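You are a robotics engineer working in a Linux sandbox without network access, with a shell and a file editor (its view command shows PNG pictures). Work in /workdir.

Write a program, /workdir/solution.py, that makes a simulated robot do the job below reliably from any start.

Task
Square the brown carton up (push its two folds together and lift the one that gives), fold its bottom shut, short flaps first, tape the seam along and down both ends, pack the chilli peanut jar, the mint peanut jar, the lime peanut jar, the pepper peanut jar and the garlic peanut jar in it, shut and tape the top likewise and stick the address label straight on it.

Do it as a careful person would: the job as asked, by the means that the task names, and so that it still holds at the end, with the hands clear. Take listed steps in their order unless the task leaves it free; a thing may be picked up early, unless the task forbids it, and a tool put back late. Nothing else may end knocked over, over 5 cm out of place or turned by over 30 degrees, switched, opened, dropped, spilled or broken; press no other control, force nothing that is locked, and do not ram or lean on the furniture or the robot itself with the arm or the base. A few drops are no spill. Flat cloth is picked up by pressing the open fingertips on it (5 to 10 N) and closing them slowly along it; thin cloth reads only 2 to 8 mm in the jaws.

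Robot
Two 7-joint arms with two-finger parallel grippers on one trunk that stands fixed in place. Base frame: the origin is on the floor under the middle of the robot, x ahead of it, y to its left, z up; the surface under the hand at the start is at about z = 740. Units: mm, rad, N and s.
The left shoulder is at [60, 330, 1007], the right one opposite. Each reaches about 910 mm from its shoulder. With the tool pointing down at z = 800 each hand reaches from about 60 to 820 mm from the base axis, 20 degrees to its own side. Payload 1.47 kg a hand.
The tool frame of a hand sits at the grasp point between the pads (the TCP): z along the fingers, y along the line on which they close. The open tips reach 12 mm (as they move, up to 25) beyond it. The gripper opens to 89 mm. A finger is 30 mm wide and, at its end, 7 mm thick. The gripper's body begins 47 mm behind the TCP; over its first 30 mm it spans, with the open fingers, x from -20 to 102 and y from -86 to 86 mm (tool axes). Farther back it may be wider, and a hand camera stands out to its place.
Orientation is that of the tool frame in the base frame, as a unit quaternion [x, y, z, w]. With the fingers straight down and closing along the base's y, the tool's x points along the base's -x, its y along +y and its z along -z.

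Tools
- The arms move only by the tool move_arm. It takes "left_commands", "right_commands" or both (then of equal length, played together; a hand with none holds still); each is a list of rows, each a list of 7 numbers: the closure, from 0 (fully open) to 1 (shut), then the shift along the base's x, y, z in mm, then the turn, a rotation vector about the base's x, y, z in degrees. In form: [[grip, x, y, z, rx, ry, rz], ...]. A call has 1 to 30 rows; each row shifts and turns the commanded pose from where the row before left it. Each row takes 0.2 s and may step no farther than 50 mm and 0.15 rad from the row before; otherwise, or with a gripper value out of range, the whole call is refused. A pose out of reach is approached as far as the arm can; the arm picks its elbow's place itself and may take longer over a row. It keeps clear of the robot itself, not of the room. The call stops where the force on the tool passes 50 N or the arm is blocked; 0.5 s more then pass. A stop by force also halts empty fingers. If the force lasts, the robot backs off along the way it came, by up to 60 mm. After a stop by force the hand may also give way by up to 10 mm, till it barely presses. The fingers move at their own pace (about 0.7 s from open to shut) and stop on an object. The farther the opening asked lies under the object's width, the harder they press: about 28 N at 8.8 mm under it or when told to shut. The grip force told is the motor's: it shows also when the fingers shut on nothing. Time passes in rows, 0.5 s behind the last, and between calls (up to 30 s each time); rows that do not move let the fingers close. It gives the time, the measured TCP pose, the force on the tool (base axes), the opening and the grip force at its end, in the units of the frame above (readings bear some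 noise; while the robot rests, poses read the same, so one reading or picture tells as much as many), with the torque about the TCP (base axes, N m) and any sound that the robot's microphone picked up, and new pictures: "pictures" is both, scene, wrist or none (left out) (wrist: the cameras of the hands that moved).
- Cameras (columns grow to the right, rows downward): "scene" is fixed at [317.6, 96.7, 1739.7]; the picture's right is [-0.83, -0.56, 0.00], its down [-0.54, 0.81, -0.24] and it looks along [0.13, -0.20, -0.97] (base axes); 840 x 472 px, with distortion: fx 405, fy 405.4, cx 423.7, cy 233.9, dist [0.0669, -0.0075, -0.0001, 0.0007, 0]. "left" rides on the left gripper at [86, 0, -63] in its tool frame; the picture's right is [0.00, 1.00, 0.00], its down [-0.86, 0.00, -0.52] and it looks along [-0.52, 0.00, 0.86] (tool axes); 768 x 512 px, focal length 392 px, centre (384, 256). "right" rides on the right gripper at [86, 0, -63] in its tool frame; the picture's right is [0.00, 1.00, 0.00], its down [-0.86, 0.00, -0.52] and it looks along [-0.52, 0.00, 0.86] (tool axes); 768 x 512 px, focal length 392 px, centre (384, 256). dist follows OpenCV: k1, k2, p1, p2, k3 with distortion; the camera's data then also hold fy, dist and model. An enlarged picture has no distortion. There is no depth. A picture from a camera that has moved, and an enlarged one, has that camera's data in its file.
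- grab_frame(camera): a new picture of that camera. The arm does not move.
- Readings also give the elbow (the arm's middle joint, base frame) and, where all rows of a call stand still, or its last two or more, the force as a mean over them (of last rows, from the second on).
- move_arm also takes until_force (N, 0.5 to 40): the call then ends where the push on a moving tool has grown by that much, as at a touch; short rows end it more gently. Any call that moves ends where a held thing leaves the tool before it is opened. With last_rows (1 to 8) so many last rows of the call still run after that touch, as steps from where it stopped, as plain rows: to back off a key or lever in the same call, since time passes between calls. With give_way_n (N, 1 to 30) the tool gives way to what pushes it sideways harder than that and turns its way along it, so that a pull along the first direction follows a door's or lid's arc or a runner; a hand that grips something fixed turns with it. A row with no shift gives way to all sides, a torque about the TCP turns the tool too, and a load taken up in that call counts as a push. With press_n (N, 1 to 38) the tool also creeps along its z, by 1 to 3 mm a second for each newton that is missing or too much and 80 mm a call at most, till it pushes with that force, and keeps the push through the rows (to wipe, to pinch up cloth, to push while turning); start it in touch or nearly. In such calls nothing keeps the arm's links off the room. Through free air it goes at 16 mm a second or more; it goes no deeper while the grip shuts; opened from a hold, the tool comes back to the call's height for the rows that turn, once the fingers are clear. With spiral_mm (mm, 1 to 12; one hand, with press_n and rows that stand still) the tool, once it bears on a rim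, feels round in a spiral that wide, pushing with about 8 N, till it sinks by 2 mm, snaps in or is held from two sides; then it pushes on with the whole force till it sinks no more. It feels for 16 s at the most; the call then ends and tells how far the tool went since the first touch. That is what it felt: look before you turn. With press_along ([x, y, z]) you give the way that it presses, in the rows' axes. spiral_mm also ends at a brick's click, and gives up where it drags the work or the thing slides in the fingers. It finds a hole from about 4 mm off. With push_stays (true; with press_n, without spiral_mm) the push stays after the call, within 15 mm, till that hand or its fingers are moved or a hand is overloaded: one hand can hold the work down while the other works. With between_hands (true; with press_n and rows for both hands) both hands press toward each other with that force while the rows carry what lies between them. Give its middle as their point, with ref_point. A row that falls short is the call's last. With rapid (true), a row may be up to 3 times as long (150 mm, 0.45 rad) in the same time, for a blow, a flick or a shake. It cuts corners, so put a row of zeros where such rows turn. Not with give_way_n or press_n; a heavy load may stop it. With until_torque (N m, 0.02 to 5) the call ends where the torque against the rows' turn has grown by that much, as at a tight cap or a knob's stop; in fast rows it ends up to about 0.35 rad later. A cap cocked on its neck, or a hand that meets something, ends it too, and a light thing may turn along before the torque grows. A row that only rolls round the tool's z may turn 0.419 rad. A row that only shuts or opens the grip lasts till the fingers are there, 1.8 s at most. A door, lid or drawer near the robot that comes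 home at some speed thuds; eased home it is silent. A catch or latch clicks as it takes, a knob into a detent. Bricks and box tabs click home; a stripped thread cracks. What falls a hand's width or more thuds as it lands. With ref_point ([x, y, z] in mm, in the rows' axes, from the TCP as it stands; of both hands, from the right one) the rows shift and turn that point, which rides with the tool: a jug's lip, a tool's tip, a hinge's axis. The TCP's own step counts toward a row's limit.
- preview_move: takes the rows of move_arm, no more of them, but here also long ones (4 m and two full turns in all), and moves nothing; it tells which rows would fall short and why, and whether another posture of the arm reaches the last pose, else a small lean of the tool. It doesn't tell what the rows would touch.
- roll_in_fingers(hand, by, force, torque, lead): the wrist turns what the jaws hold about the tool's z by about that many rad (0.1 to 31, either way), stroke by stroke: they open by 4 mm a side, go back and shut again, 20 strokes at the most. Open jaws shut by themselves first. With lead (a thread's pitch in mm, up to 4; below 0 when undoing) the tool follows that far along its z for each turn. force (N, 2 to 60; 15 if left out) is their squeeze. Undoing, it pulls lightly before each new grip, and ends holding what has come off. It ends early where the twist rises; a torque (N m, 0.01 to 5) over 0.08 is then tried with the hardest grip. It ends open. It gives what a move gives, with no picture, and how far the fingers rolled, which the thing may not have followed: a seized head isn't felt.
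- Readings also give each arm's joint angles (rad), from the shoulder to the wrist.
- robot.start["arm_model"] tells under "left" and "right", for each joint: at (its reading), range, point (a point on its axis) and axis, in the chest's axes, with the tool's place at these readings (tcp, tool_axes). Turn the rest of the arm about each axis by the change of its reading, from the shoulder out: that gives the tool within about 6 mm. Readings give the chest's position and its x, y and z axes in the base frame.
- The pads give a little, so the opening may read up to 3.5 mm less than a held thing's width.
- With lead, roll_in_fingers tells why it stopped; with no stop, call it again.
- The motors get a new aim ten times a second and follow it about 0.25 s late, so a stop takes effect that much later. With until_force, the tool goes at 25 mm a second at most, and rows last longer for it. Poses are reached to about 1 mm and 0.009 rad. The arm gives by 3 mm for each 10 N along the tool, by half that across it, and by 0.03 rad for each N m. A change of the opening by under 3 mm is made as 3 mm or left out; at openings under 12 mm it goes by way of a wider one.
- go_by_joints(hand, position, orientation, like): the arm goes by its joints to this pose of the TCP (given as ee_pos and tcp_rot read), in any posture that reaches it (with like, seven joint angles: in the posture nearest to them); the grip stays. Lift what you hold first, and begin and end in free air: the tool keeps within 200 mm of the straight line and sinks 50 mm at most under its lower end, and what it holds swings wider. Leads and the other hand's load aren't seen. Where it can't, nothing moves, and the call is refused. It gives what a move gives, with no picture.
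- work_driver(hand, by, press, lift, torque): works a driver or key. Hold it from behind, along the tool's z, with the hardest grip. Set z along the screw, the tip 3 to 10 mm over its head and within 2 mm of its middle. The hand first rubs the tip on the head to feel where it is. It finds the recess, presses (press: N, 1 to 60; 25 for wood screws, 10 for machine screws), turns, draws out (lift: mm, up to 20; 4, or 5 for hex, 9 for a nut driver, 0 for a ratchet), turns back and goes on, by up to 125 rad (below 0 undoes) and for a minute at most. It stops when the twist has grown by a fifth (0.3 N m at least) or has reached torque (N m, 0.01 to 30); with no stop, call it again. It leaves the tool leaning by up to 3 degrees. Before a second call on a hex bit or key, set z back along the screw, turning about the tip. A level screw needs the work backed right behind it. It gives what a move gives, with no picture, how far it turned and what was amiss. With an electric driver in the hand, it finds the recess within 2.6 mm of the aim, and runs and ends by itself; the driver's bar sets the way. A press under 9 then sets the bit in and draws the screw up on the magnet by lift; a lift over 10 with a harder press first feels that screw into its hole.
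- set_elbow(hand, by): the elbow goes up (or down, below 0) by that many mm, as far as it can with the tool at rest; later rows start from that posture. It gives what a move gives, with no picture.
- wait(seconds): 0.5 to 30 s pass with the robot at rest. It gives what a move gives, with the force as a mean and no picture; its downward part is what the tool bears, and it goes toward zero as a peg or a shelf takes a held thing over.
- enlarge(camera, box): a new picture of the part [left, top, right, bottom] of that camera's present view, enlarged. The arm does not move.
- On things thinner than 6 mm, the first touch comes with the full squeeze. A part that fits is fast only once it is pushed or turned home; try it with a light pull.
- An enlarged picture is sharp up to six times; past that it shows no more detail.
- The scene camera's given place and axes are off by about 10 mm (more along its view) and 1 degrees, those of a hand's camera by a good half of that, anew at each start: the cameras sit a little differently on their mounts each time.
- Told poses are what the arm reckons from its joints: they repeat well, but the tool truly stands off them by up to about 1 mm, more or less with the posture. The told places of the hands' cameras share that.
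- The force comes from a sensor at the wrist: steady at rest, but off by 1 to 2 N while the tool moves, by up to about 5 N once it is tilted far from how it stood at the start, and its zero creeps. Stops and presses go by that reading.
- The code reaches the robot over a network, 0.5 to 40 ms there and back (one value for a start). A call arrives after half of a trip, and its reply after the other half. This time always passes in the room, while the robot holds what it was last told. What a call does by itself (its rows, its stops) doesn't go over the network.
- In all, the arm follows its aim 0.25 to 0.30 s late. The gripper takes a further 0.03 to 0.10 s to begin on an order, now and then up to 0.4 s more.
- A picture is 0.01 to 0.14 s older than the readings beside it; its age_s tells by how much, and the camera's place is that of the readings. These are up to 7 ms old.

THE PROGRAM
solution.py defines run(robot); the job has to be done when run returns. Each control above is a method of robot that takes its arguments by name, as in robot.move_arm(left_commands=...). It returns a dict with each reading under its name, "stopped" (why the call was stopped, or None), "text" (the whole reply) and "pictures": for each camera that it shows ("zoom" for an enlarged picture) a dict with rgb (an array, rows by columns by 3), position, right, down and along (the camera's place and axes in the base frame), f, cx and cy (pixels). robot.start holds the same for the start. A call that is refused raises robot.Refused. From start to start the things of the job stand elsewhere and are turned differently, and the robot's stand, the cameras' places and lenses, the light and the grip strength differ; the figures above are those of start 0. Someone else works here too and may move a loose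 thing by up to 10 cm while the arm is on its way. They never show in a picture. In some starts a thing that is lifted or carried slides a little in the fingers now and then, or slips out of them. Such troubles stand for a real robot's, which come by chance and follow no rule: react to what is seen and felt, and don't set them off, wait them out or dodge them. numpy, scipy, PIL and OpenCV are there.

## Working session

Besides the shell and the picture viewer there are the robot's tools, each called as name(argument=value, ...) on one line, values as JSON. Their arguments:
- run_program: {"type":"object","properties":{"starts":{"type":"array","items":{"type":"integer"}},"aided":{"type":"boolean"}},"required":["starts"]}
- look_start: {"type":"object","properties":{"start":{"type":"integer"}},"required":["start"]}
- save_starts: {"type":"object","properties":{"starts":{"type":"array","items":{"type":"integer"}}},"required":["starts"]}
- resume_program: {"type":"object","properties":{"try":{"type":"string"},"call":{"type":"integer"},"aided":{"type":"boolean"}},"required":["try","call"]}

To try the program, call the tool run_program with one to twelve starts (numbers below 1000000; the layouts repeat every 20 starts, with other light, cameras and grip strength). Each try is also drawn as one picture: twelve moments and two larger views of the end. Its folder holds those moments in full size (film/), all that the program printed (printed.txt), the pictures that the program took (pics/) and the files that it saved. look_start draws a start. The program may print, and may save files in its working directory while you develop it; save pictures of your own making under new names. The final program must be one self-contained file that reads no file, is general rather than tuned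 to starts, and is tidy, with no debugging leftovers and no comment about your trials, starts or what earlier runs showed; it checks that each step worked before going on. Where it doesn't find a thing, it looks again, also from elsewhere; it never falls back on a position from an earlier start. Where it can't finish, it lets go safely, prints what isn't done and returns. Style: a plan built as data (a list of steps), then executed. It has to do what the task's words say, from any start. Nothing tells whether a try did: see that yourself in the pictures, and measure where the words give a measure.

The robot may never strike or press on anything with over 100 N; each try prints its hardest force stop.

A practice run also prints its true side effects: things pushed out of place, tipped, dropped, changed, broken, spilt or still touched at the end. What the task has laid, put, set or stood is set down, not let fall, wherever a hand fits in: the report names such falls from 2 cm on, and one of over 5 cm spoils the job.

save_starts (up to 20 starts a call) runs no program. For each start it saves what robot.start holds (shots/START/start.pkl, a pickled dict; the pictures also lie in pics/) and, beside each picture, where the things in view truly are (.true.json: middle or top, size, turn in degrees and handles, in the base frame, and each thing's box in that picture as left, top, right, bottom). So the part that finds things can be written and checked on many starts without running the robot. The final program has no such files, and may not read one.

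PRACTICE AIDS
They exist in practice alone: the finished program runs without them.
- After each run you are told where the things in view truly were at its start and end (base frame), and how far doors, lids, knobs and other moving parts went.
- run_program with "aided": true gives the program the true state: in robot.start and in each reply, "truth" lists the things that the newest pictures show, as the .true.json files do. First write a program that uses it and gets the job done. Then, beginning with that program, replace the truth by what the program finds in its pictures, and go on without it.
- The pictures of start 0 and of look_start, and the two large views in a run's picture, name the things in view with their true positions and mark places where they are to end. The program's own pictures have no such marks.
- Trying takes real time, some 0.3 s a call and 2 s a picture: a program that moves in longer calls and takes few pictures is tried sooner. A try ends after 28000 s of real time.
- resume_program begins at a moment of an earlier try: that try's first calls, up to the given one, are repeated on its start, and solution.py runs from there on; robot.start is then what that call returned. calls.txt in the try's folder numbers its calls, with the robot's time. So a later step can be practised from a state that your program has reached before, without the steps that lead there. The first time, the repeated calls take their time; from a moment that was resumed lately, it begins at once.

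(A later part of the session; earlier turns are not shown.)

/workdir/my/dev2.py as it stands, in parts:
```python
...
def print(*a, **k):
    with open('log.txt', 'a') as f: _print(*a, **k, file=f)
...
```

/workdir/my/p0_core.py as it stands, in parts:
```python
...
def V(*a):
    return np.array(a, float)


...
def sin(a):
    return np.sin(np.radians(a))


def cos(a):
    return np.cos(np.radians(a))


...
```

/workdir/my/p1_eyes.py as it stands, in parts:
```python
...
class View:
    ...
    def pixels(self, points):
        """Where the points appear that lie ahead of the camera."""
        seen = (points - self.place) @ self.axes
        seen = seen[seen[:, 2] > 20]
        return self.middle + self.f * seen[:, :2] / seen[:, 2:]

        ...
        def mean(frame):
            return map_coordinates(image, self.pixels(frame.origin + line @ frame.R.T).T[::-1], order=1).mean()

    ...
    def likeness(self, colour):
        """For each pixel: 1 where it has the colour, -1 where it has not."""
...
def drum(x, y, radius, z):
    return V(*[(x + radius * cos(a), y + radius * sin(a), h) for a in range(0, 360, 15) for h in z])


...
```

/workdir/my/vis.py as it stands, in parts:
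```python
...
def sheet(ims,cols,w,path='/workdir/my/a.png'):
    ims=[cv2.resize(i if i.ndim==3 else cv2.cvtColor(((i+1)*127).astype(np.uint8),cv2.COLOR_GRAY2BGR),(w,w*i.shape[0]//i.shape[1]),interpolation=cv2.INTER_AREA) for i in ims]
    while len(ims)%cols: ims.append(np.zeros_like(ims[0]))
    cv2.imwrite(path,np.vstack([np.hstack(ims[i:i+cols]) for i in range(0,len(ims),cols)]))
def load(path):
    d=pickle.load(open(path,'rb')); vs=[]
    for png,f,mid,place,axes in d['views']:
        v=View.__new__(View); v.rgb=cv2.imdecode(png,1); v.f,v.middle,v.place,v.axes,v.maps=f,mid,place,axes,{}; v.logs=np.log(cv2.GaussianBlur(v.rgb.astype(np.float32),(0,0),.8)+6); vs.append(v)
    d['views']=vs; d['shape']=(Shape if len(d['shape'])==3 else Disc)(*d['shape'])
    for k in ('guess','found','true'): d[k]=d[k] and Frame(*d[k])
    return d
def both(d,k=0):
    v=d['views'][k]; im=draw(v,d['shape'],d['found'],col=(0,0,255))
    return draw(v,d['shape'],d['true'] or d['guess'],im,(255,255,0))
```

```bash
cd /workdir; sed -n '/== 12/,/FAILED/p' runs/072_start41/log.txt | cut -c1-200;  sed -n '/== 13/,/FAILED/p' runs/072_start42/log.txt | cut -c1-200; sed -n '/== 11/,/== 12/p' runs/072_start46/log.txt | cut -c1-200; python3 - <<'E'
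import json
for d,lo,hi in (('072_start41',241,252),('072_start46',245,250)):
    print(d)
    for l in open(f'runs/{d}/states.jsonl'):
        s=json.loads(l)
        if lo<=s['n']<=hi and s.get('time'):
            print(s['n'],s['call'],s.get('time'),s.get('left_ee_pos'),s.get('left_grip_width'),[(t['name'][:5],t['centre'],t.get('tilt'),t.get('yaw')) for t in s.get('truth') or [] if 'lime' in t['name'] or 'mint' in t['name']])
print('50')
for l in open(f'runs/072_start50/states.jsonl'):
    s=json.loads(l)
    if 18<=s['n']<=27: print(s['n'],s['left_ee_pos'],s['left_contact_force'],s['right_ee_pos'],s['right_contact_force'],[(t['name'][13:],t['centre'],t.get('now'),t.get('tilt')) for t in s['truth'] if t['name'] in('brown carton','brown carton left wall')])
E
cat my/sv.py my/pics.py my/vis.py
```

```text
== 12 pack the mint peanut jar 234 t 443 [0.5, 0.27, 0.45, 1.64, -0.12, 1.05, -0.03] [-0.13, -0.31, 0.0, 2.19, 0.07, 1.14, -0.5]
   facing lime -72.3502738276264 -180 11.8
[238] see lime jar [477. 175. 750.] 0.0 fit 0.82 moved 2 err [-1.  0.  0.] 0.0 0.0s
Trying again: the lime jar is not between the fingers.
   facing lime -72.3502738276264 -180 11.8
   [243 move_arm] heard: thud | stopped in row 4 (left hand): the held thing left the tool
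[248] see lime jar [449. 257. 750.] 0.0 fit 0.04 moved 87 err [-43. -21.  22.] 0.0 0.0s
[250] see lime jar [464. 277. 750.] 0.0 fit 0.08 moved 103 err [-28.  -1.  22.] 0.0 0.0s
[252] see lime jar [454. 283. 750.] 0.0 fit 0.13 moved 110 err [-38.   5.  22.] 0.0 0.0s
[254] see lime jar [482. 283. 750.] 0.0 fit 0.10 moved 108 err [-10.   5.  22.] 0.0 0.0s
FAILED pack the lime peanut jar | the lime jar is not to be seen
== 13 pack the lime peanut jar 262 t 491 [0.56, 0.41, 0.42, 1.37, -0.2, 1.57, -0.24] [-0.14, -0.3, 0.01, 2.18, 0.07, 1.15, -0.51]
   facing pepper -160.0817739561145 105 7.2
[266] see pepper jar [509.  66. 750.] 0.0 fit 0.68 moved 2 err [0. 1. 0.] 0.0 0.0s
[269] lifted l p[508.9  66.3 818. ] F[-0.  -0.2 -0.9] w51.6
   refused it found no way there; nothing moved [0.65, 0.6, 0.45, 1.16, -0.56, 1.39, -1.68]
[273] see carton [ 432.9 -138.6  838. ] -71.5 fit 0.93 moved 2 err [-2.4  0.2  0. ] -0.5 0.2s
   [276 move_arm] stopped in row 13 (left hand): touch
[276] touch l p[ 502.3 -150.   795.3] F[-0.1 -0.1  0.1] w51.6
[280] see pepper jar [ 502.4 -150.1  748. ] 0.0 fit 0.50 moved 1 err [-1.6 -1.1  1. ] 0.0 0.0s
   [281 move_arm] left hand out of reach, approached as far as the arm can: row 4 (row 4: the arm is stretched; short by 14.0 mm and 0.105 rad)
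FAILED pack the pepper peanut jar | a pose is out of reach
== 11 pack the chilli peanut jar 239 t 464 [0.61, 0.49, 0.35, 1.36, 0.0, 1.05, 2.58] [-0.14, -0.31, 0.01, 2.19, 0.07, 1.14, -0.5]
   facing mint -56.19486509217896 0 12.7
[243] see mint jar [396.  78. 750.] 0.0 fit 0.82 moved 1 err [1. 1. 0.] 0.0 0.0s
[246] lifted l p[396.7  78.  818. ] F[ 0.  -0.  -1.1] w52.1
   [247 move_arm] heard: thud | stopped in row 6 (left hand): the held thing left the tool
Trying again: the mint jar has slipped out of the fingers.
   facing mint -56.19486509217896 0 11.4
[252] see mint jar [395.  79. 750.] 0.0 fit 0.81 moved 1 err [1. 1. 0.] 0.0 0.0s
[255] lifted l p[395.3  78.9 818.1] F[-0.2  0.  -1. ] w52.1
[258] see carton [ 437.2 -138.5  838. ] -70.3 fit 0.53 moved 3 err [-0.7 -0.6  0. ] 0.7 0.2s
   [261 move_arm] stopped in row 12 (left hand): touch
[261] touch l p[ 439.5 -134.   795.2] F[-0.2 -0.   0.7] w52.1
[265] see mint jar [ 441.3 -139.3  748. ] 0.0 fit 0.81 moved 5 err [ 1.3 -3.3  3. ] 0.0 0.0s
== 12 pack the mint peanut jar 265 t 504 [0.48, 0.28, 0.46, 1.63, -0.12, 1.06, -0.02] [-0.14, -0.31, 0.01, 2.19, 0.07, 1.14, -0.5]
072_start41
241 move_arm 455.3 [483.4, 171.9, 812.1] 78.4 [('mint ', [433.0, -139.0, 783.0], 6, -141.0), ('lime ', [478.0, 180.0, 790.0], 5, -95.0)]
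242 move_arm 456.9 [476.5, 175.3, 888.0] 78.4 [('mint ', [433.0, -139.0, 783.0], 6, -141.0), ('lime ', [471.0, 184.0, 866.0], 5, -95.0)]
243 move_arm 458.2 [476.4, 175.5, 985.5] 68.0 [('mint ', [433.0, -139.0, 783.0], 6, -141.0), ('lime ', [466.0, 223.0, 794.0], 36, -97.0)]
244 move_arm 460.0 [477.1, 174.5, 1018.1] 70.7 [('mint ', [433.0, -139.0, 783.0], 6, -141.0), ('lime ', [492.0, 278.0, 766.0], 90, 21.0)]
245 go_by_joints 460.8 [477.0, 174.2, 1018.2] 70.7 [('mint ', [433.0, -139.0, 783.0], 6, -141.0), ('lime ', [492.0, 278.0, 766.0], 90, 21.0)]
246 move_arm 462.6 [477.0, 175.5, 887.9] 70.7 [('mint ', [433.0, -139.0, 783.0], 6, -141.0), ('lime ', [492.0, 278.0, 766.0], 90, 21.0)]
247 wait 463.6 [477.2, 175.6, 888.3] 70.7 [('mint ', [433.0, -139.0, 783.0], 6, -141.0), ('lime ', [492.0, 278.0, 766.0], 90, 21.0)]
249 move_arm 465.2 [477.3, 176.0, 958.5] 70.7 [('mint ', [433.0, -139.0, 783.0], 6, -141.0), ('lime ', [492.0, 278.0, 766.0], 90, 21.0)]
251 move_arm 466.5 [426.6, 175.6, 1007.9] 70.7 [('mint ', [433.0, -139.0, 783.0], 6, -141.0), ('lime ', [492.0, 278.0, 766.0], 90, 21.0)]
072_start46
245 move_arm 473.8 [396.5, 78.3, 798.0] 52.1 [('mint ', [395.0, 78.0, 788.0], 0, -92.0), ('lime ', [445.0, 168.0, 788.0], 0, -83.0)]
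246 move_arm 475.3 [396.7, 78.0, 818.0] 52.1 [('mint ', [394.0, 78.0, 793.0], 1, -92.0), ('lime ', [445.0, 168.0, 788.0], 0, -83.0)]
247 move_arm 477.0 [397.0, 78.7, 976.8] 0.0 [('mint ', [394.0, 78.0, 788.0], 1, -93.0), ('lime ', [445.0, 168.0, 788.0], 0, -83.0)]
248 move_arm 478.0 [397.3, 78.7, 1018.1] 0.0 [('mint ', [394.0, 78.0, 788.0], 0, -93.0), ('lime ', [445.0, 168.0, 788.0], 0, -83.0)]
249 go_by_joints 478.8 [396.3, 78.2, 1018.2] 0.0 [('mint ', [394.0, 78.0, 788.0], 0, -93.0), ('lime ', [445.0, 168.0, 788.0], 0, -83.0)]
250 move_arm 480.6 [395.1, 78.0, 887.9] 69.9 [('mint ', [394.0, 78.0, 788.0], 0, -93.0), ('lime ', [445.0, 168.0, 788.0], 0, -83.0)]
50
18 [426.0, -28.6, 768.1] [0.6, -0.2, 0.7] [604.9, -443.6, 770.3] [0.0, 0.1, 0.1] [('', [477.0, -149.0, 742.0], None, 0), ('left wall', [468.0, -131.0, 749.0], 2.0, None)]
19 [430.8, -37.9, 766.5] [-3.9, 8.8, 4.4] [599.4, -434.1, 772.0] [3.9, -9.3, 0.2] [('', [475.0, -145.0, 742.0], None, 0), ('left wall', [467.0, -127.0, 749.0], 2.0, None)]
20 [431.3, -38.4, 766.5] [-8.8, 15.9, 8.2] [597.8, -434.8, 772.6] [6.1, -13.8, -0.1] [('', [475.0, -146.0, 742.0], None, 0), ('left wall', [467.0, -127.0, 749.0], 2.0, None)]
21 [431.9, -36.6, 792.2] [-5.3, 14.8, 0.7] [596.9, -432.8, 772.0] [6.3, -14.9, 0.0] [('', [475.0, -143.0, 760.0], None, 3), ('left wall', [467.0, -125.0, 769.0], 2.0, None)]
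22 [432.2, -40.0, 834.7] [-1.8, 6.0, 0.9] [594.6, -416.1, 776.4] [1.3, -2.7, 6.5] [('', [475.0, -145.0, 789.0], None, 10), ('left wall', [467.0, -129.0, 799.0], 2.0, None)]
23 [432.4, -43.2, 871.1] [-0.8, 2.7, 0.4] [590.7, -407.5, 779.2] [2.8, -6.7, 7.8] [('', [475.0, -147.0, 815.0], None, 15), ('left wall', [468.0, -131.0, 827.0], 2.0, None)]
24 [432.7, -43.4, 902.1] [-1.1, 4.9, 0.9] [585.1, -394.2, 782.3] [4.5, -12.1, 12.0] [('', [474.0, -144.0, 838.0], None, 20), ('left wall', [467.0, -129.0, 851.0], 2.0, None)]
25 [433.6, -41.9, 929.3] [-3.3, 8.4, 1.5] [579.0, -378.3, 786.5] [7.4, -18.8, 16.2] [('', [473.0, -139.0, 857.0], None, 24), ('left wall', [466.0, -125.0, 872.0], 2.0, None)]
26 [432.6, -37.5, 951.0] [-5.8, 14.1, 3.3] [572.3, -359.8, 790.9] [10.7, -28.7, 22.1] [('', [471.0, -131.0, 873.0], None, 27), ('left wall', [465.0, -118.0, 889.0], 2.0, None)]
27 [431.1, -43.6, 962.7] [0.6, -0.1, 0.6] [559.3, -328.0, 781.2] [-0.5, 0.8, 1.9] [('', [443.0, -88.0, 801.0], None, 12), ('left wall', [435.0, -71.0, 812.0], 2.0, None)]
exec(open('/workdir/my/vis.py').read())
run=glob.glob(f'/workdir/runs/{sys.argv[1]}*')[0]; ims=[]
for n in sys.argv[4:]:
    for f in sorted(glob.glob(f'{run}/see_{n}*.pkl')):
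        d=load(f); ims+=[both(d,k) for k in range(min(2,len(d['views'])))]
sheet(ims,int(sys.argv[2]),int(sys.argv[3]))
"""python3 my/pics.py cols width [crop l,t,r,b] [first last] : the last run's pictures on one sheet"""
import cv2,glob,numpy as np,sys
d=sorted(glob.glob('/workdir/runs/*'))[-1]; cols,w=int(sys.argv[1]),int(sys.argv[2]); f=sorted(glob.glob(d+'/pics/*.png'))
if len(sys.argv)>4: f=[f[int(k)] for k in sys.argv[4:]]
print([x.split('/')[-1][:-4] for x in f]); ims=[cv2.resize(cv2.imread(x),(768,512)) for x in f]
if len(sys.argv)>3 and ',' in sys.argv[3]: l,t,r,b=map(int,sys.argv[3].split(',')); ims=[i[t:b,l:r] for i in ims]
ims=[cv2.resize(i,(w,w*i.shape[0]//i.shape[1]),interpolation=cv2.INTER_AREA) for i in ims]
while len(ims)%cols: ims.append(np.zeros_like(ims[0]))
cv2.imwrite('/workdir/my/a.png',np.vstack([np.hstack(ims[i:i+cols]) for i in range(0,len(ims),cols)]))
import glob,pickle,time,sys
for f in ['/workdir/my/p0_core.py']+sorted(glob.glob('/workdir/my/p1_*.py')+glob.glob('/workdir/my/p2_*.py')): exec(open(f).read())
np.set_printoptions(precision=1,suppress=True,linewidth=200)
def draw(view,shape,f,im=None,col=(255,255,0)):
    im=view.rgb[:,:,::-1].copy() if im is None else im
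    for c,p in shape.parts if isinstance(shape,Shape) else [(0,drum(0,0,shape.radius,(shape.height,)))]:
        px=view.pixels(f.origin+p@f.R.T)
        if len(px)>2: cv2.polylines(im,[(np.clip(cv2.convexHull(px.astype(np.float32)),-1e4,1e4)*16).astype(np.int32)],True,col,1,cv2.LINE_AA,4)
    return im
def sheet(ims,cols,w,path='/workdir/my/a.png'):
    ims=[cv2.resize(i if i.ndim==3 else cv2.cvtColor(((i+1)*127).astype(np.uint8),cv2.COLOR_GRAY2BGR),(w,w*i.shape[0]//i.shape[1]),interpolation=cv2.INTER_AREA) for i in ims]
    while len(ims)%cols: ims.append(np.zeros_like(ims[0]))
    cv2.imwrite(path,np.vstack([np.hstack(ims[i:i+cols]) for i in range(0,len(ims),cols)]))
def load(path):
    d=pickle.load(open(path,'rb')); vs=[]
    for png,f,mid,place,axes in d['views']:
        v=View.__new__(View); v.rgb=cv2.imdecode(png,1); v.f,v.middle,v.place,v.axes,v.maps=f,mid,place,axes,{}; v.logs=np.log(cv2.GaussianBlur(v.rgb.astype(np.float32),(0,0),.8)+6); vs.append(v)
    d['views']=vs; d['shape']=(Shape if len(d['shape'])==3 else Disc)(*d['shape'])
    for k in ('guess','found','true'): d[k]=d[k] and Frame(*d[k])
    return d
def both(d,k=0):
    v=d['views'][k]; im=draw(v,d['shape'],d['found'],col=(0,0,255))
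    return draw(v,d['shape'],d['true'] or d['guess'],im,(255,255,0))
```

View /workdir/runs/072_start50/film.png

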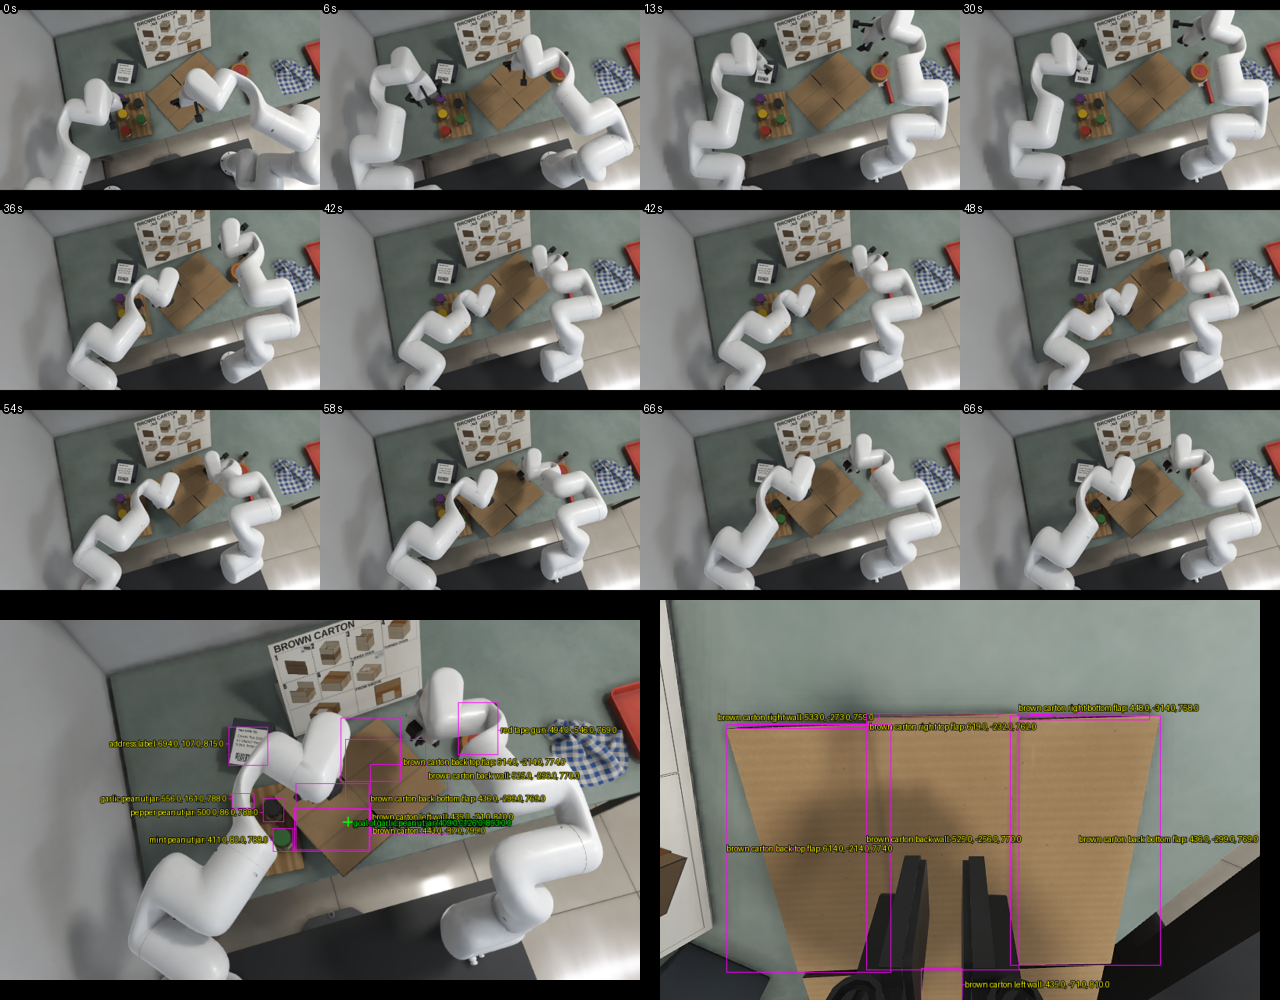

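```bash
cd /workdir; python3 - <<'E'
import json,numpy as np,glob,re
for d in sorted(glob.glob('runs/07[12]_start*')):
    L=open(d+'/log.txt').read(); m=re.findall(r'\[(\d+)\] squeeze (\S+) l p\[(.*?)\] F\[(.*?)\].*F\[(.*?)\]',L)
    if not m: continue
    n=int(m[-1][0]); yaw=float(re.findall(r'see flat carton \[.*?\] (\S+)',L)[-1]); c,s_=np.cos(np.radians(yaw)),np.sin(np.radians(yaw)); R=np.array([[c,-s_,0],[s_,c,0],[0,0,1]]); out=''
    for l in open(d+'/states.jsonl'):
        s=json.loads(l)
        if n<=s['n']<=n+4:
            T={t['name']:t for t in s['truth']}; fl=np.array(s['left_contact_force'])@R; fr=np.array(s['right_contact_force'])@R
            out+=f" | L{fl[1]:.0f},{fl[2]:.0f} R{fr[1]:.0f},{fr[2]:.0f} w{T.get('brown carton left wall',{}).get('now')} t{T['brown carton']['tilt']}"
    print(d[5:],m[-1][1],out)
E
```

```text
071_start30 10.0  | L18,9 R-15,-1 w2.0 t0 | L16,-0 R-16,-1 w2.0 t3 | L14,2 R-15,-1 w18.8 t17 | L11,3 R-11,-1 w28.8 t27 | L7,3 R-7,-1 w38.0 t38
071_start32 12.9  | L18,7 R-19,3 w2.0 t0 | L19,0 R-19,0 w2.0 t4 | L14,2 R-15,0 w18.3 t17 | L10,2 R-10,0 w27.4 t27 | L8,4 R-9,0 w38.2 t38
071_start33 12.9  | L17,4 R-22,6 w2.0 t0 | L19,0 R-19,0 w7.9 t7 | L15,2 R-16,0 w17.9 t17 | L9,3 R-11,0 w27.7 t28 | L7,4 R-9,0 w38.4 t38
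071_start35 12.7  | L17,8 R-19,2 w2.0 t0 | L19,0 R-19,0 w2.0 t4 | L14,3 R-14,-0 w17.3 t17 | L10,4 R-11,-0 w27.9 t28 | L7,3 R-8,0 w37.9 t38
071_start37 12.1  | L18,8 R-20,2 w2.0 t0 | L18,0 R-19,-0 w2.0 t4 | L15,3 R-16,-0 w18.3 t17 | L10,3 R-10,-0 w27.6 t28 | L7,4 R-8,-0 w38.5 t38
071_start38 13.4  | L18,6 R-18,4 w2.0 t0 | L19,0 R-18,0 w2.0 t4 | L15,2 R-16,0 w18.3 t17 | L9,3 R-11,0 w27.6 t28 | L6,3 R-8,0 w37.7 t38
072_start40 12.3  | L18,6 R-19,2 w2.0 t0 | L19,0 R-19,-0 w2.0 t4 | L15,3 R-15,-0 w17.8 t17 | L9,3 R-10,-0 w28.4 t28 | L7,4 R-8,-0 w38.9 t38
072_start41 12.6  | L17,6 R-17,1 w2.0 t0 | L19,-0 R-18,-1 w2.0 t4 | L14,2 R-14,-0 w17.1 t17 | L9,2 R-11,-1 w27.8 t27 | L7,3 R-8,-0 w38.6 t38
072_start42 10.9  | L17,8 R-18,1 w2.0 t0 | L18,-0 R-18,0 w2.0 t4 | L14,2 R-16,-0 w18.5 t17 | L9,3 R-10,0 w27.7 t28 | L6,3 R-7,0 w38.0 t38
072_start43 12.3  | L18,3 R-21,5 w2.0 t0 | L20,-0 R-20,-0 w2.0 t4 | L15,2 R-15,-0 w18.6 t18 | L9,2 R-10,-0 w28.2 t28 | L7,3 R-8,0 w38.9 t38
072_start44 12.2  | L17,6 R-16,-0 w2.0 t0 | L17,-0 R-18,-0 w2.0 t4 | L14,3 R-15,-0 w19.2 t17 | L10,3 R-11,-0 w29.4 t28 | L6,3 R-7,-1 w38.0 t38
072_start45 12.8  | L18,7 R-16,2 w2.0 t0 | L18,-0 R-18,-0 w2.0 t4 | L13,2 R-13,0 w16.8 t17 | L10,3 R-11,-1 w27.6 t27 | L8,3 R-9,-1 w38.1 t38
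072_start46 11.9  | L19,7 R-18,2 w2.0 t0 | L19,0 R-18,0 w2.0 t4 | L15,2 R-16,-0 w18.5 t17 | L9,2 R-11,1 w27.7 t28 | L4,0 R-7,6 w37.5 t38
072_start47 12.6  | L17,7 R-18,1 w2.0 t0 | L18,-0 R-18,0 w2.0 t4 | L14,2 R-15,0 w16.8 t17 | L10,3 R-10,-0 w27.5 t27 | L7,3 R-8,0 w38.3 t38
072_start48 11.0  | L17,8 R-20,1 w2.0 t0 | L18,0 R-18,0 w2.0 t4 | L16,2 R-17,0 w2.1 t10 | L10,3 R-9,0 w27.4 t27 | L7,3 R-7,0 w38.0 t38
072_start50 11.0  | L18,8 R-15,-0 w2.0 t0 | L16,1 R-16,0 w2.0 t3 | L6,1 R-3,6 w2.0 t10 | L3,0 R-7,8 w2.0 t15 | L5,1 R-13,12 w2.0 t20
```

```bash
cd /workdir; cat > my/t13.py <<'E'
exec(open('/workdir/my/vis.py').read())
ims=[]
for f,c in (('072_start43/see_066_carton','brown'),('072_start45/see_105_roller','dark'),('072_start42/see_280_pepper','grey')):
    d=load(f'/workdir/runs/{f}.pkl')
    for k,v in enumerate(d['views']): ims+=[both(d,k),v.likeness(c)]
sheet(ims,4,420)
E
python3 my/t13.py; sed -n '/== 10/,$p' runs/072_start41/log.txt | head -3;  python3 - <<'E'
import json
for l in open(f'/workdir/runs/072_start41/states.jsonl'):
    s=json.loads(l)
    if 235<=s['n']<=242 and s.get('time'):
        print(s['n'],s['call'],s.get('time'),s.get('left_ee_pos'),s.get('left_contact_force'),s.get('left_grip_width'),s.get('left_finger_force'),[(t['name'][:5],t['centre'],t.get('tilt'),t.get('yaw')) for t in s.get('truth') or [] if 'lime' in t['name'] or 'pepper' in t['name']])
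E
```

```text
== 10 make room for packing 199 t 378 [0.0, 0.26, 0.76, 1.68, 0.16, 1.44, -2.07] [-0.13, -0.31, 0.0, 2.19, 0.07, 1.14, -0.5]
   facing chilli 94.6497261723736 105 13.8
[204] see chilli jar [387. 190. 750.] 0.0 fit 0.76 moved 2 err [0. 1. 0.] 0.0 0.0s
235 go_by_joints 447.2 [479.4, 174.0, 1018.6] [-0.6, -0.4, -0.5] 59.7 0.1 [('lime ', [478.0, 175.0, 788.0], 0, -90.0), ('peppe', [483.0, 107.0, 788.0], 0, -106.0)]
236 move_arm 449.0 [478.6, 173.5, 887.6] [-0.4, 0.0, -0.7] 69.5 0.0 [('lime ', [478.0, 175.0, 788.0], 0, -90.0), ('peppe', [483.0, 107.0, 788.0], 0, -106.0)]
237 wait 450.0 [478.7, 173.6, 887.6] [-0.3, 0.1, -0.7] 69.5 0.0 [('lime ', [478.0, 175.0, 788.0], 0, -90.0), ('peppe', [483.0, 107.0, 788.0], 0, -106.0)]
239 move_arm 452.5 [481.8, 173.3, 808.3] [-1.6, 0.9, 19.0] 81.6 19.5 [('lime ', [476.0, 177.0, 792.0], 14, -97.0), ('peppe', [488.0, 119.0, 792.0], 19, -96.0)]
240 move_arm 453.3 [481.8, 173.3, 808.1] [-1.5, 0.8, 19.1] 81.6 19.2 [('lime ', [476.0, 177.0, 792.0], 14, -97.0), ('peppe', [488.0, 119.0, 792.0], 19, -96.0)]
241 move_arm 455.3 [483.4, 171.9, 812.1] [-0.4, -0.9, 4.0] 78.4 21.3 [('lime ', [478.0, 180.0, 790.0], 5, -95.0), ('peppe', [491.0, 106.0, 788.0], 0, -97.0)]
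242 move_arm 456.9 [476.5, 175.3, 888.0] [-0.2, 0.2, -2.1] 78.4 20.4 [('lime ', [471.0, 184.0, 866.0], 5, -95.0), ('peppe', [491.0, 106.0, 788.0], 0, -97.0)]
```

View /workdir/my/a.png

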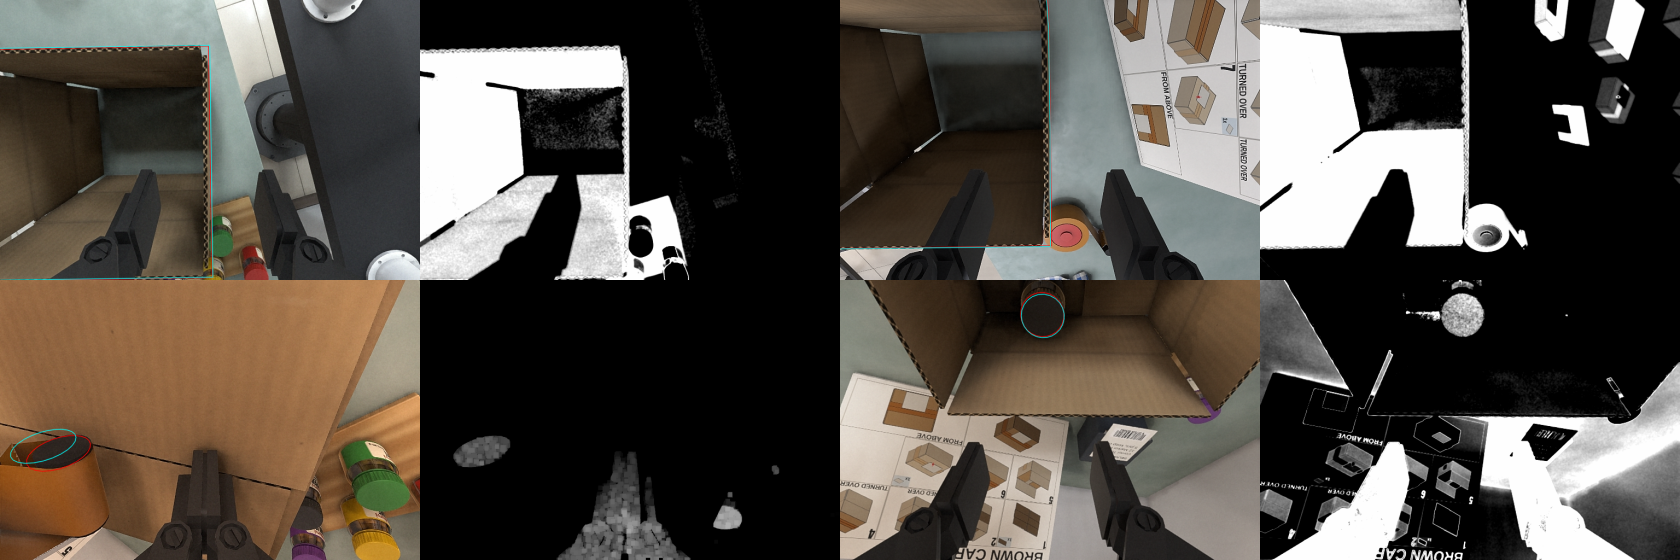

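```bash
cd /workdir; cat > my/t14.py <<'E'
exec(open('/workdir/my/vis.py').read())
np.set_printoptions(precision=2)
def chroma(rgb,mask):
    l=np.log(rgb[mask].astype(float).mean(0)+6); return V(l[0]-l[1],l[2]-l[1])
def inside(d,k=0,shrink=5):
    v=d['views'][k]; s=d['shape']; f=d['found']; p=s.parts[0][1] if isinstance(s,Shape) else drum(0,0,s.radius,(s.height,))
    m=np.zeros(v.rgb.shape[:2],np.uint8); cv2.fillConvexPoly(m,cv2.convexHull(v.pixels(f.origin+p@f.R.T).astype(np.float32)).astype(np.int32),1)
    return cv2.erode(m,np.ones((shrink,shrink)))>0
for run in sorted(glob.glob('/workdir/runs/07[12]_*')):
    out=run[-11:]
    for name,h in (('chilli','L'),('flat','R')):
        d=load(glob.glob(run+f'/see_007_{name}.pkl')[0]); grey=np.max([v.rgb.mean(2) for v in d['views']],0)
        m=grey<1.6*np.percentile(grey[-100:],10); m[:300]=0; m=cv2.erode(m.astype(np.uint8),np.ones((5,5)))>0
        c=np.array([chroma(v.rgb,m) for v in d['views']]); out+=f' {h}{c.mean(0)}~{c.std(0).max():.2f} '
    for name in ('roller','pepper'):
        for f in sorted(glob.glob(run+f'/see_*_{name}.pkl'))[-2:]:
            d=load(f); m=inside(d); v=d['views'][0]; out+=f' {name[0]}{chroma(v.rgb,m)}{np.log(v.rgb[m][:,1].mean()+6)-np.median(v.logs[...,1]):.1f}'
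    print(out)
E
python3 my/t14.py; python3 - <<'E'
import re,glob,collections
D=collections.defaultdict(list)
for f in glob.glob('/workdir/runs/07[12]_*/log.txt'):
    step=0
    for l in open(f):
        if l.startswith('== '): step=int(l.split()[1])+1
        m=re.search(r'see (.*?) \[.*?(\d+\.?\d*)\s*\] \S+ fit (\S+)',l)
        if m: D[step,m.group(1),round(float(m.group(2)))].append(float(m.group(3)))
for k in sorted(D): print(k,sorted(D[k])[:5],max(D[k]),len(D[k]))
E
```

```text
071_start20 L[ 0.08 -0.03]~0.00  R[ 0.04 -0.03]~0.00  p[0.08 0.  ]-0.9
071_start27 L[ 0.   -0.02]~0.00  R[ 0.01 -0.05]~0.01  p[0.01 0.  ]-0.9
071_start30 L[ 0.04 -0.05]~0.00  R[ 0.04 -0.06]~0.01  p[ 0.05 -0.02]-0.9
071_start32 L[ 0.02 -0.  ]~0.00  R[ 0.05 -0.05]~0.01  r[ 0.05 -0.01]-1.1 r[0.04 0.  ]-1.0 p[0.03 0.  ]-0.2 p[ 0.09 -0.06]-1.1
071_start33 L[ 0.05 -0.03]~0.00  R[ 0.03 -0.03]~0.01  r[ 0.13 -0.09]-1.0 r[ 0.09 -0.04]-0.9 p[0.06 0.  ]-1.0
071_start35 L[0.   0.03]~0.01  R[ 0.02 -0.03]~0.01  r[0.04 0.01]-1.1 r[0.04 0.02]-1.0 p[0.   0.05]-0.2 p[ 0.08 -0.04]-1.1
071_start37 L[-0.   -0.05]~0.00  R[ 0.02 -0.08]~0.01  r[ 0.04 -0.08]-1.0 r[ 0.03 -0.07]-1.0 p[ 0.01 -0.04]-0.3 p[ 0.08 -0.14]-1.1
071_start38 L[ 0.02 -0.01]~0.00  R[ 0.04 -0.02]~0.01  r[ 0.11 -0.07]-1.1 r[ 0.05 -0.02]-1.0 p[0.03 0.01]-0.0 p[ 0.09 -0.06]-1.1
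072_start40 L[ 0.05 -0.04]~0.00  R[ 0.05 -0.06]~0.01  r[ 0.09 -0.07]-1.0 r[ 0.07 -0.04]-1.0 p[ 0.07 -0.04]-0.1 p[ 0.13 -0.12]-1.2
072_start41 L[ 0.01 -0.05]~0.00  R[-0.01 -0.02]~0.01  r[ 0.05 -0.07]-0.9 r[ 0.03 -0.06]-0.9 p[ 0.02 -0.03]-0.9
072_start42 L[ 0.05 -0.05]~0.01  R[ 0.05 -0.03]~0.01  r[ 0.08 -0.04]-0.9 r[ 0.07 -0.05]-0.9 p[ 0.07 -0.06]-0.2 p[ 0.15 -0.14]-1.2
072_start43 L[-0.03  0.01]~0.00  R[0.01 0.02]~0.01  p[-0.02  0.03]-0.9
072_start44 L[ 0.02 -0.  ]~0.00  R[ 0.02 -0.  ]~0.00  r[ 0.06 -0.02]-1.0 r[ 0.05 -0.01]-0.9 p[0.03 0.02]-0.2 p[ 0.09 -0.06]-1.1
072_start45 L[ 0.14 -0.11]~0.00  R[ 0.02 -0.03]~0.01  r[ 0.22 -0.16]-0.9 p[ 0.15 -0.08]-0.9
072_start46 L[ 0.   -0.01]~0.00  R[ 0.01 -0.01]~0.01  r[ 0.04 -0.03]-1.0 r[ 0.03 -0.02]-0.9 p[0.01 0.02]-0.2 p[ 0.07 -0.07]-1.0
072_start47 L[-0.01 -0.04]~0.00  R[ 0.05 -0.1 ]~0.00  r[ 0.04 -0.08]-1.0 r[ 0.02 -0.05]-0.9 p[-0.01 -0.02]-0.3 p[ 0.07 -0.12]-1.2
072_start48 L[ 0.05 -0.05]~0.00  R[ 0.04 -0.06]~0.01  r[ 0.09 -0.06]-1.0 r[ 0.08 -0.06]-0.9 p[ 0.06 -0.03]-0.2 p[ 0.13 -0.12]-1.2
072_start50 L[ 0.   -0.01]~0.00  R[-0.   -0.02]~0.01  p[0.02 0.01]-0.9
(0, 'address label', 815) [0.66, 0.67, 0.67, 0.71, 0.72] 0.98 18
(0, 'chilli jar', 750) [0.86, 0.87, 0.87, 0.87, 0.87] 0.89 18
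(0, 'flat carton', 740) [0.97, 0.97, 0.97, 0.97, 0.98] 0.99 18
(0, 'garlic jar', 750) [0.79, 0.8, 0.8, 0.8, 0.8] 0.82 18
(0, 'lime jar', 750) [0.86, 0.86, 0.87, 0.87, 0.87] 0.9 18
(0, 'mint jar', 750) [0.81, 0.81, 0.82, 0.83, 0.83] 0.85 18
(0, 'pepper jar', 750) [0.78, 0.79, 0.79, 0.8, 0.8] 0.84 18
(0, 'tape gun', 769) [0.55, 0.57, 0.74, 0.75, 0.76] 0.89 18
(1, 'flat carton', 740) [0.73, 0.75, 0.75, 0.76, 0.76] 0.83 18
(3, 'carton', 934) [0.35, 0.37, 0.38, 0.41, 0.41] 0.64 32
(5, 'tape gun', 769) [0.87, 0.88, 0.9, 0.9, 0.9] 0.92 13
(6, 'roller', 873) [0.69, 0.75, 0.76, 0.79, 0.79] 0.98 21
(6, 'roller', 968) [-0.48, 0.65, 0.65, 0.73, 0.74] 0.99 29
(6, 'tape gun', 769) [0.9] 0.9 1
(7, 'tape gun', 769) [0.87, 0.89, 0.89, 0.9, 0.9] 0.95 12
(8, 'address label', 815) [-0.96, -0.95, -0.93, -0.93, -0.83] 0.95 18
(8, 'carton', 837) [0.76, 0.77, 0.78, 0.78, 0.78] 0.83 12
(8, 'carton', 870) [0.82, 0.82, 0.83, 0.83, 0.83] 0.87 23
(9, 'carton', 838) [0.78, 0.79, 0.79, 0.79, 0.79] 0.84 24
(11, 'carton', 838) [0.9, 0.9, 0.91, 0.91, 0.91] 0.94 12
(11, 'chilli jar', 748) [0.71, 0.72, 0.73, 0.73, 0.75] 0.78 12
(11, 'chilli jar', 750) [0.69, 0.7, 0.7, 0.72, 0.72] 0.78 13
(12, 'carton', 838) [0.48, 0.5, 0.5, 0.51, 0.52] 0.63 12
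(12, 'mint jar', 748) [0.72, 0.73, 0.77, 0.77, 0.79] 0.83 12
(12, 'mint jar', 750) [0.78, 0.81, 0.81, 0.82, 0.82] 0.86 14
(13, 'carton', 838) [0.84, 0.86, 0.86, 0.86, 0.88] 0.91 10
(13, 'lime jar', 748) [0.76, 0.87, 0.87, 0.87, 0.87] 0.89 10
(13, 'lime jar', 750) [0.0, 0.0, 0.0, 0.0, 0.04] 0.87 22
(14, 'carton', 838) [0.9, 0.91, 0.91, 0.92, 0.92] 0.94 10
(14, 'pepper jar', 748) [0.5, 0.57, 0.59, 0.59, 0.6] 0.64 10
(14, 'pepper jar', 750) [0.65, 0.68, 0.68, 0.68, 0.69] 0.78 10
(15, 'carton', 838) [0.81, 0.81, 0.82, 0.83, 0.84] 0.85 9
(15, 'garlic jar', 748) [0.75, 0.82, 0.83, 0.83, 0.84] 0.86 9
(15, 'garlic jar', 750) [0.8, 0.81, 0.82, 0.83, 0.83] 0.87 10
(16, 'carton', 838) [0.55, 0.56, 0.57, 0.58, 0.58] 0.65 18
(18, 'tape gun', 769) [0.88, 0.9, 0.9, 0.9, 0.9] 0.92 9
(20, 'tape gun', 769) [0.88, 0.9, 0.91, 0.91, 0.91] 0.93 9
(22, 'address label', 845) [0.83, 0.84, 0.86, 0.88, 0.9] 0.96 9
(22, 'carton', 838) [0.89, 0.89, 0.89, 0.9, 0.91] 0.93 9
(23, 'address label', 845) [0.8, 0.87, 0.87, 0.9, 0.91] 0.96 9
```

```bash
cd /workdir; cat > my/t15.py <<'E'
exec(open('/workdir/my/vis.py').read())
ims=[]
d=load('/workdir/runs/072_start45/see_105_roller.pkl'); ims.append(cv2.resize(d['views'][0].rgb[252:512,508:768,::-1],(600,600),interpolation=cv2.INTER_CUBIC))
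d=load('/workdir/runs/072_start41/see_250_lime.pkl'); ims.append(cv2.resize(d['views'][0].rgb[:,:,::-1],(900,600),interpolation=cv2.INTER_CUBIC))
cv2.imwrite('/workdir/my/a.png',np.hstack(ims))
E
python3 my/t15.py
```

```text
(no output)
```

View /workdir/my/a.png

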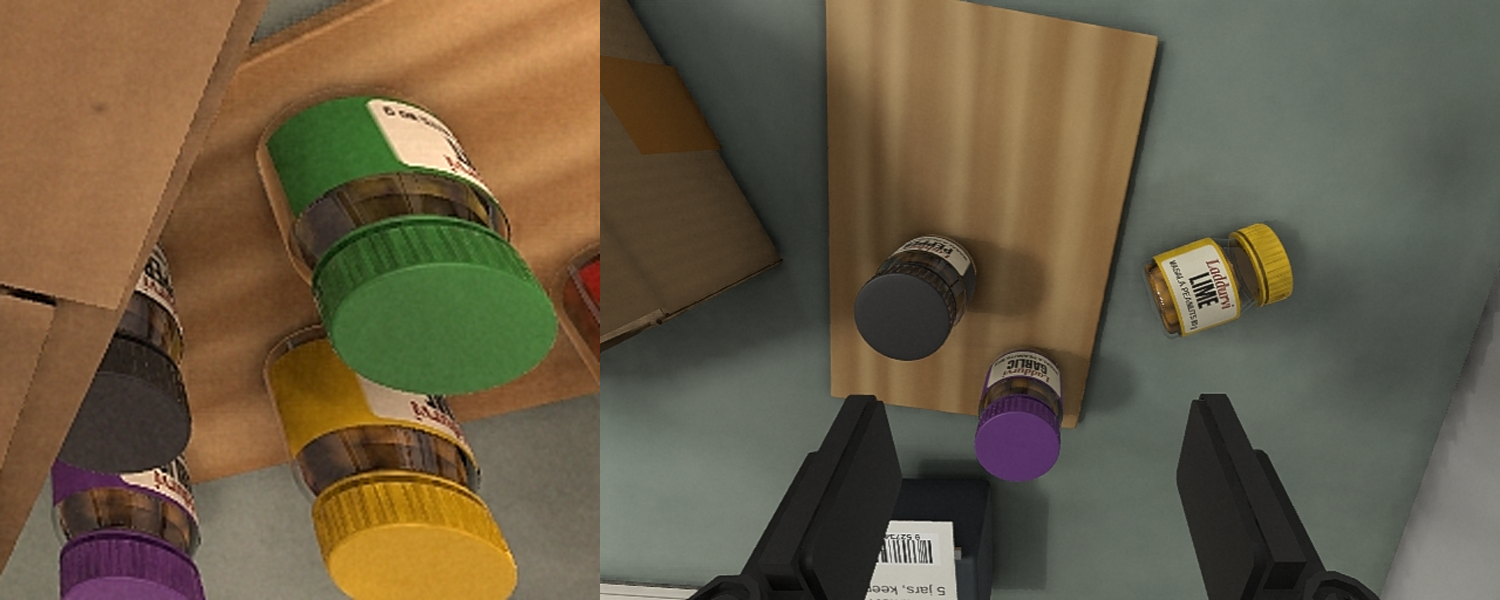

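```bash
cd /workdir; python3 - <<'E'
import json,glob,numpy as np
for d in sorted(glob.glob('runs/07[12]_start*')):
    last={}; steps=[(int(l.split(' t ')[0].split()[-1]),l.split()[1]) for l in open(d+'/log.txt') if l.startswith('== ')]
    for l in open(d+'/states.jsonl'):
        s=json.loads(l)
        if 'time' not in s: continue
        st=len([1 for n,_ in steps if n<s['n']])
        for t in s.get('truth') or []:
            n=t['name']
            if not(n.endswith('jar') or n in('red tape gun','label feeder','jar board','leaflet')): continue
            c=np.array(t['centre'])
            if n in last and np.linalg.norm(c-last[n][0])>6 and abs(c[2]-last[n][0][2])<1.5 and abs(c[2]-{'r':769}.get(n[0],788 if n.endswith('jar') else c[2]))<1.5:
                print(d[5:],'step',st,n,last[n][1],last[n][0][:2],'->',s['n'],s['call'],c[:2],'hand',np.round(s['right_ee_pos' if n[0]=='r' else 'left_ee_pos']))
            last[n]=(c,s['n'])
E
```

```text
071_start20 step 1 red tape gun 22 [ 491. -524.] -> 23 move_arm [ 495. -537.] hand [ 482. -476.  930.]
071_start27 step 1 red tape gun 22 [ 519. -537.] -> 23 move_arm [ 517. -552.] hand [ 519. -494.  931.]
071_start33 step 13 lime peanut jar 241 [469. 164.] -> 243 move_arm [398. 150.] hand [468. 162. 798.]
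071_start35 step 15 garlic peanut jar 268 [557. 166.] -> 269 move_arm [502. 177.] hand [558. 166. 888.]
071_start37 step 11 chilli peanut jar 194 [373. 166.] -> 195 move_arm [382. 139.] hand [373. 167. 888.]
072_start41 step 1 pepper peanut jar 10 [509.  77.] -> 11 move_arm [483. 107.] hand [497.  11. 870.]
072_start50 step 1 pepper peanut jar 26 [503.  73.] -> 27 move_arm [500.  86.] hand [431. -44. 963.]
```

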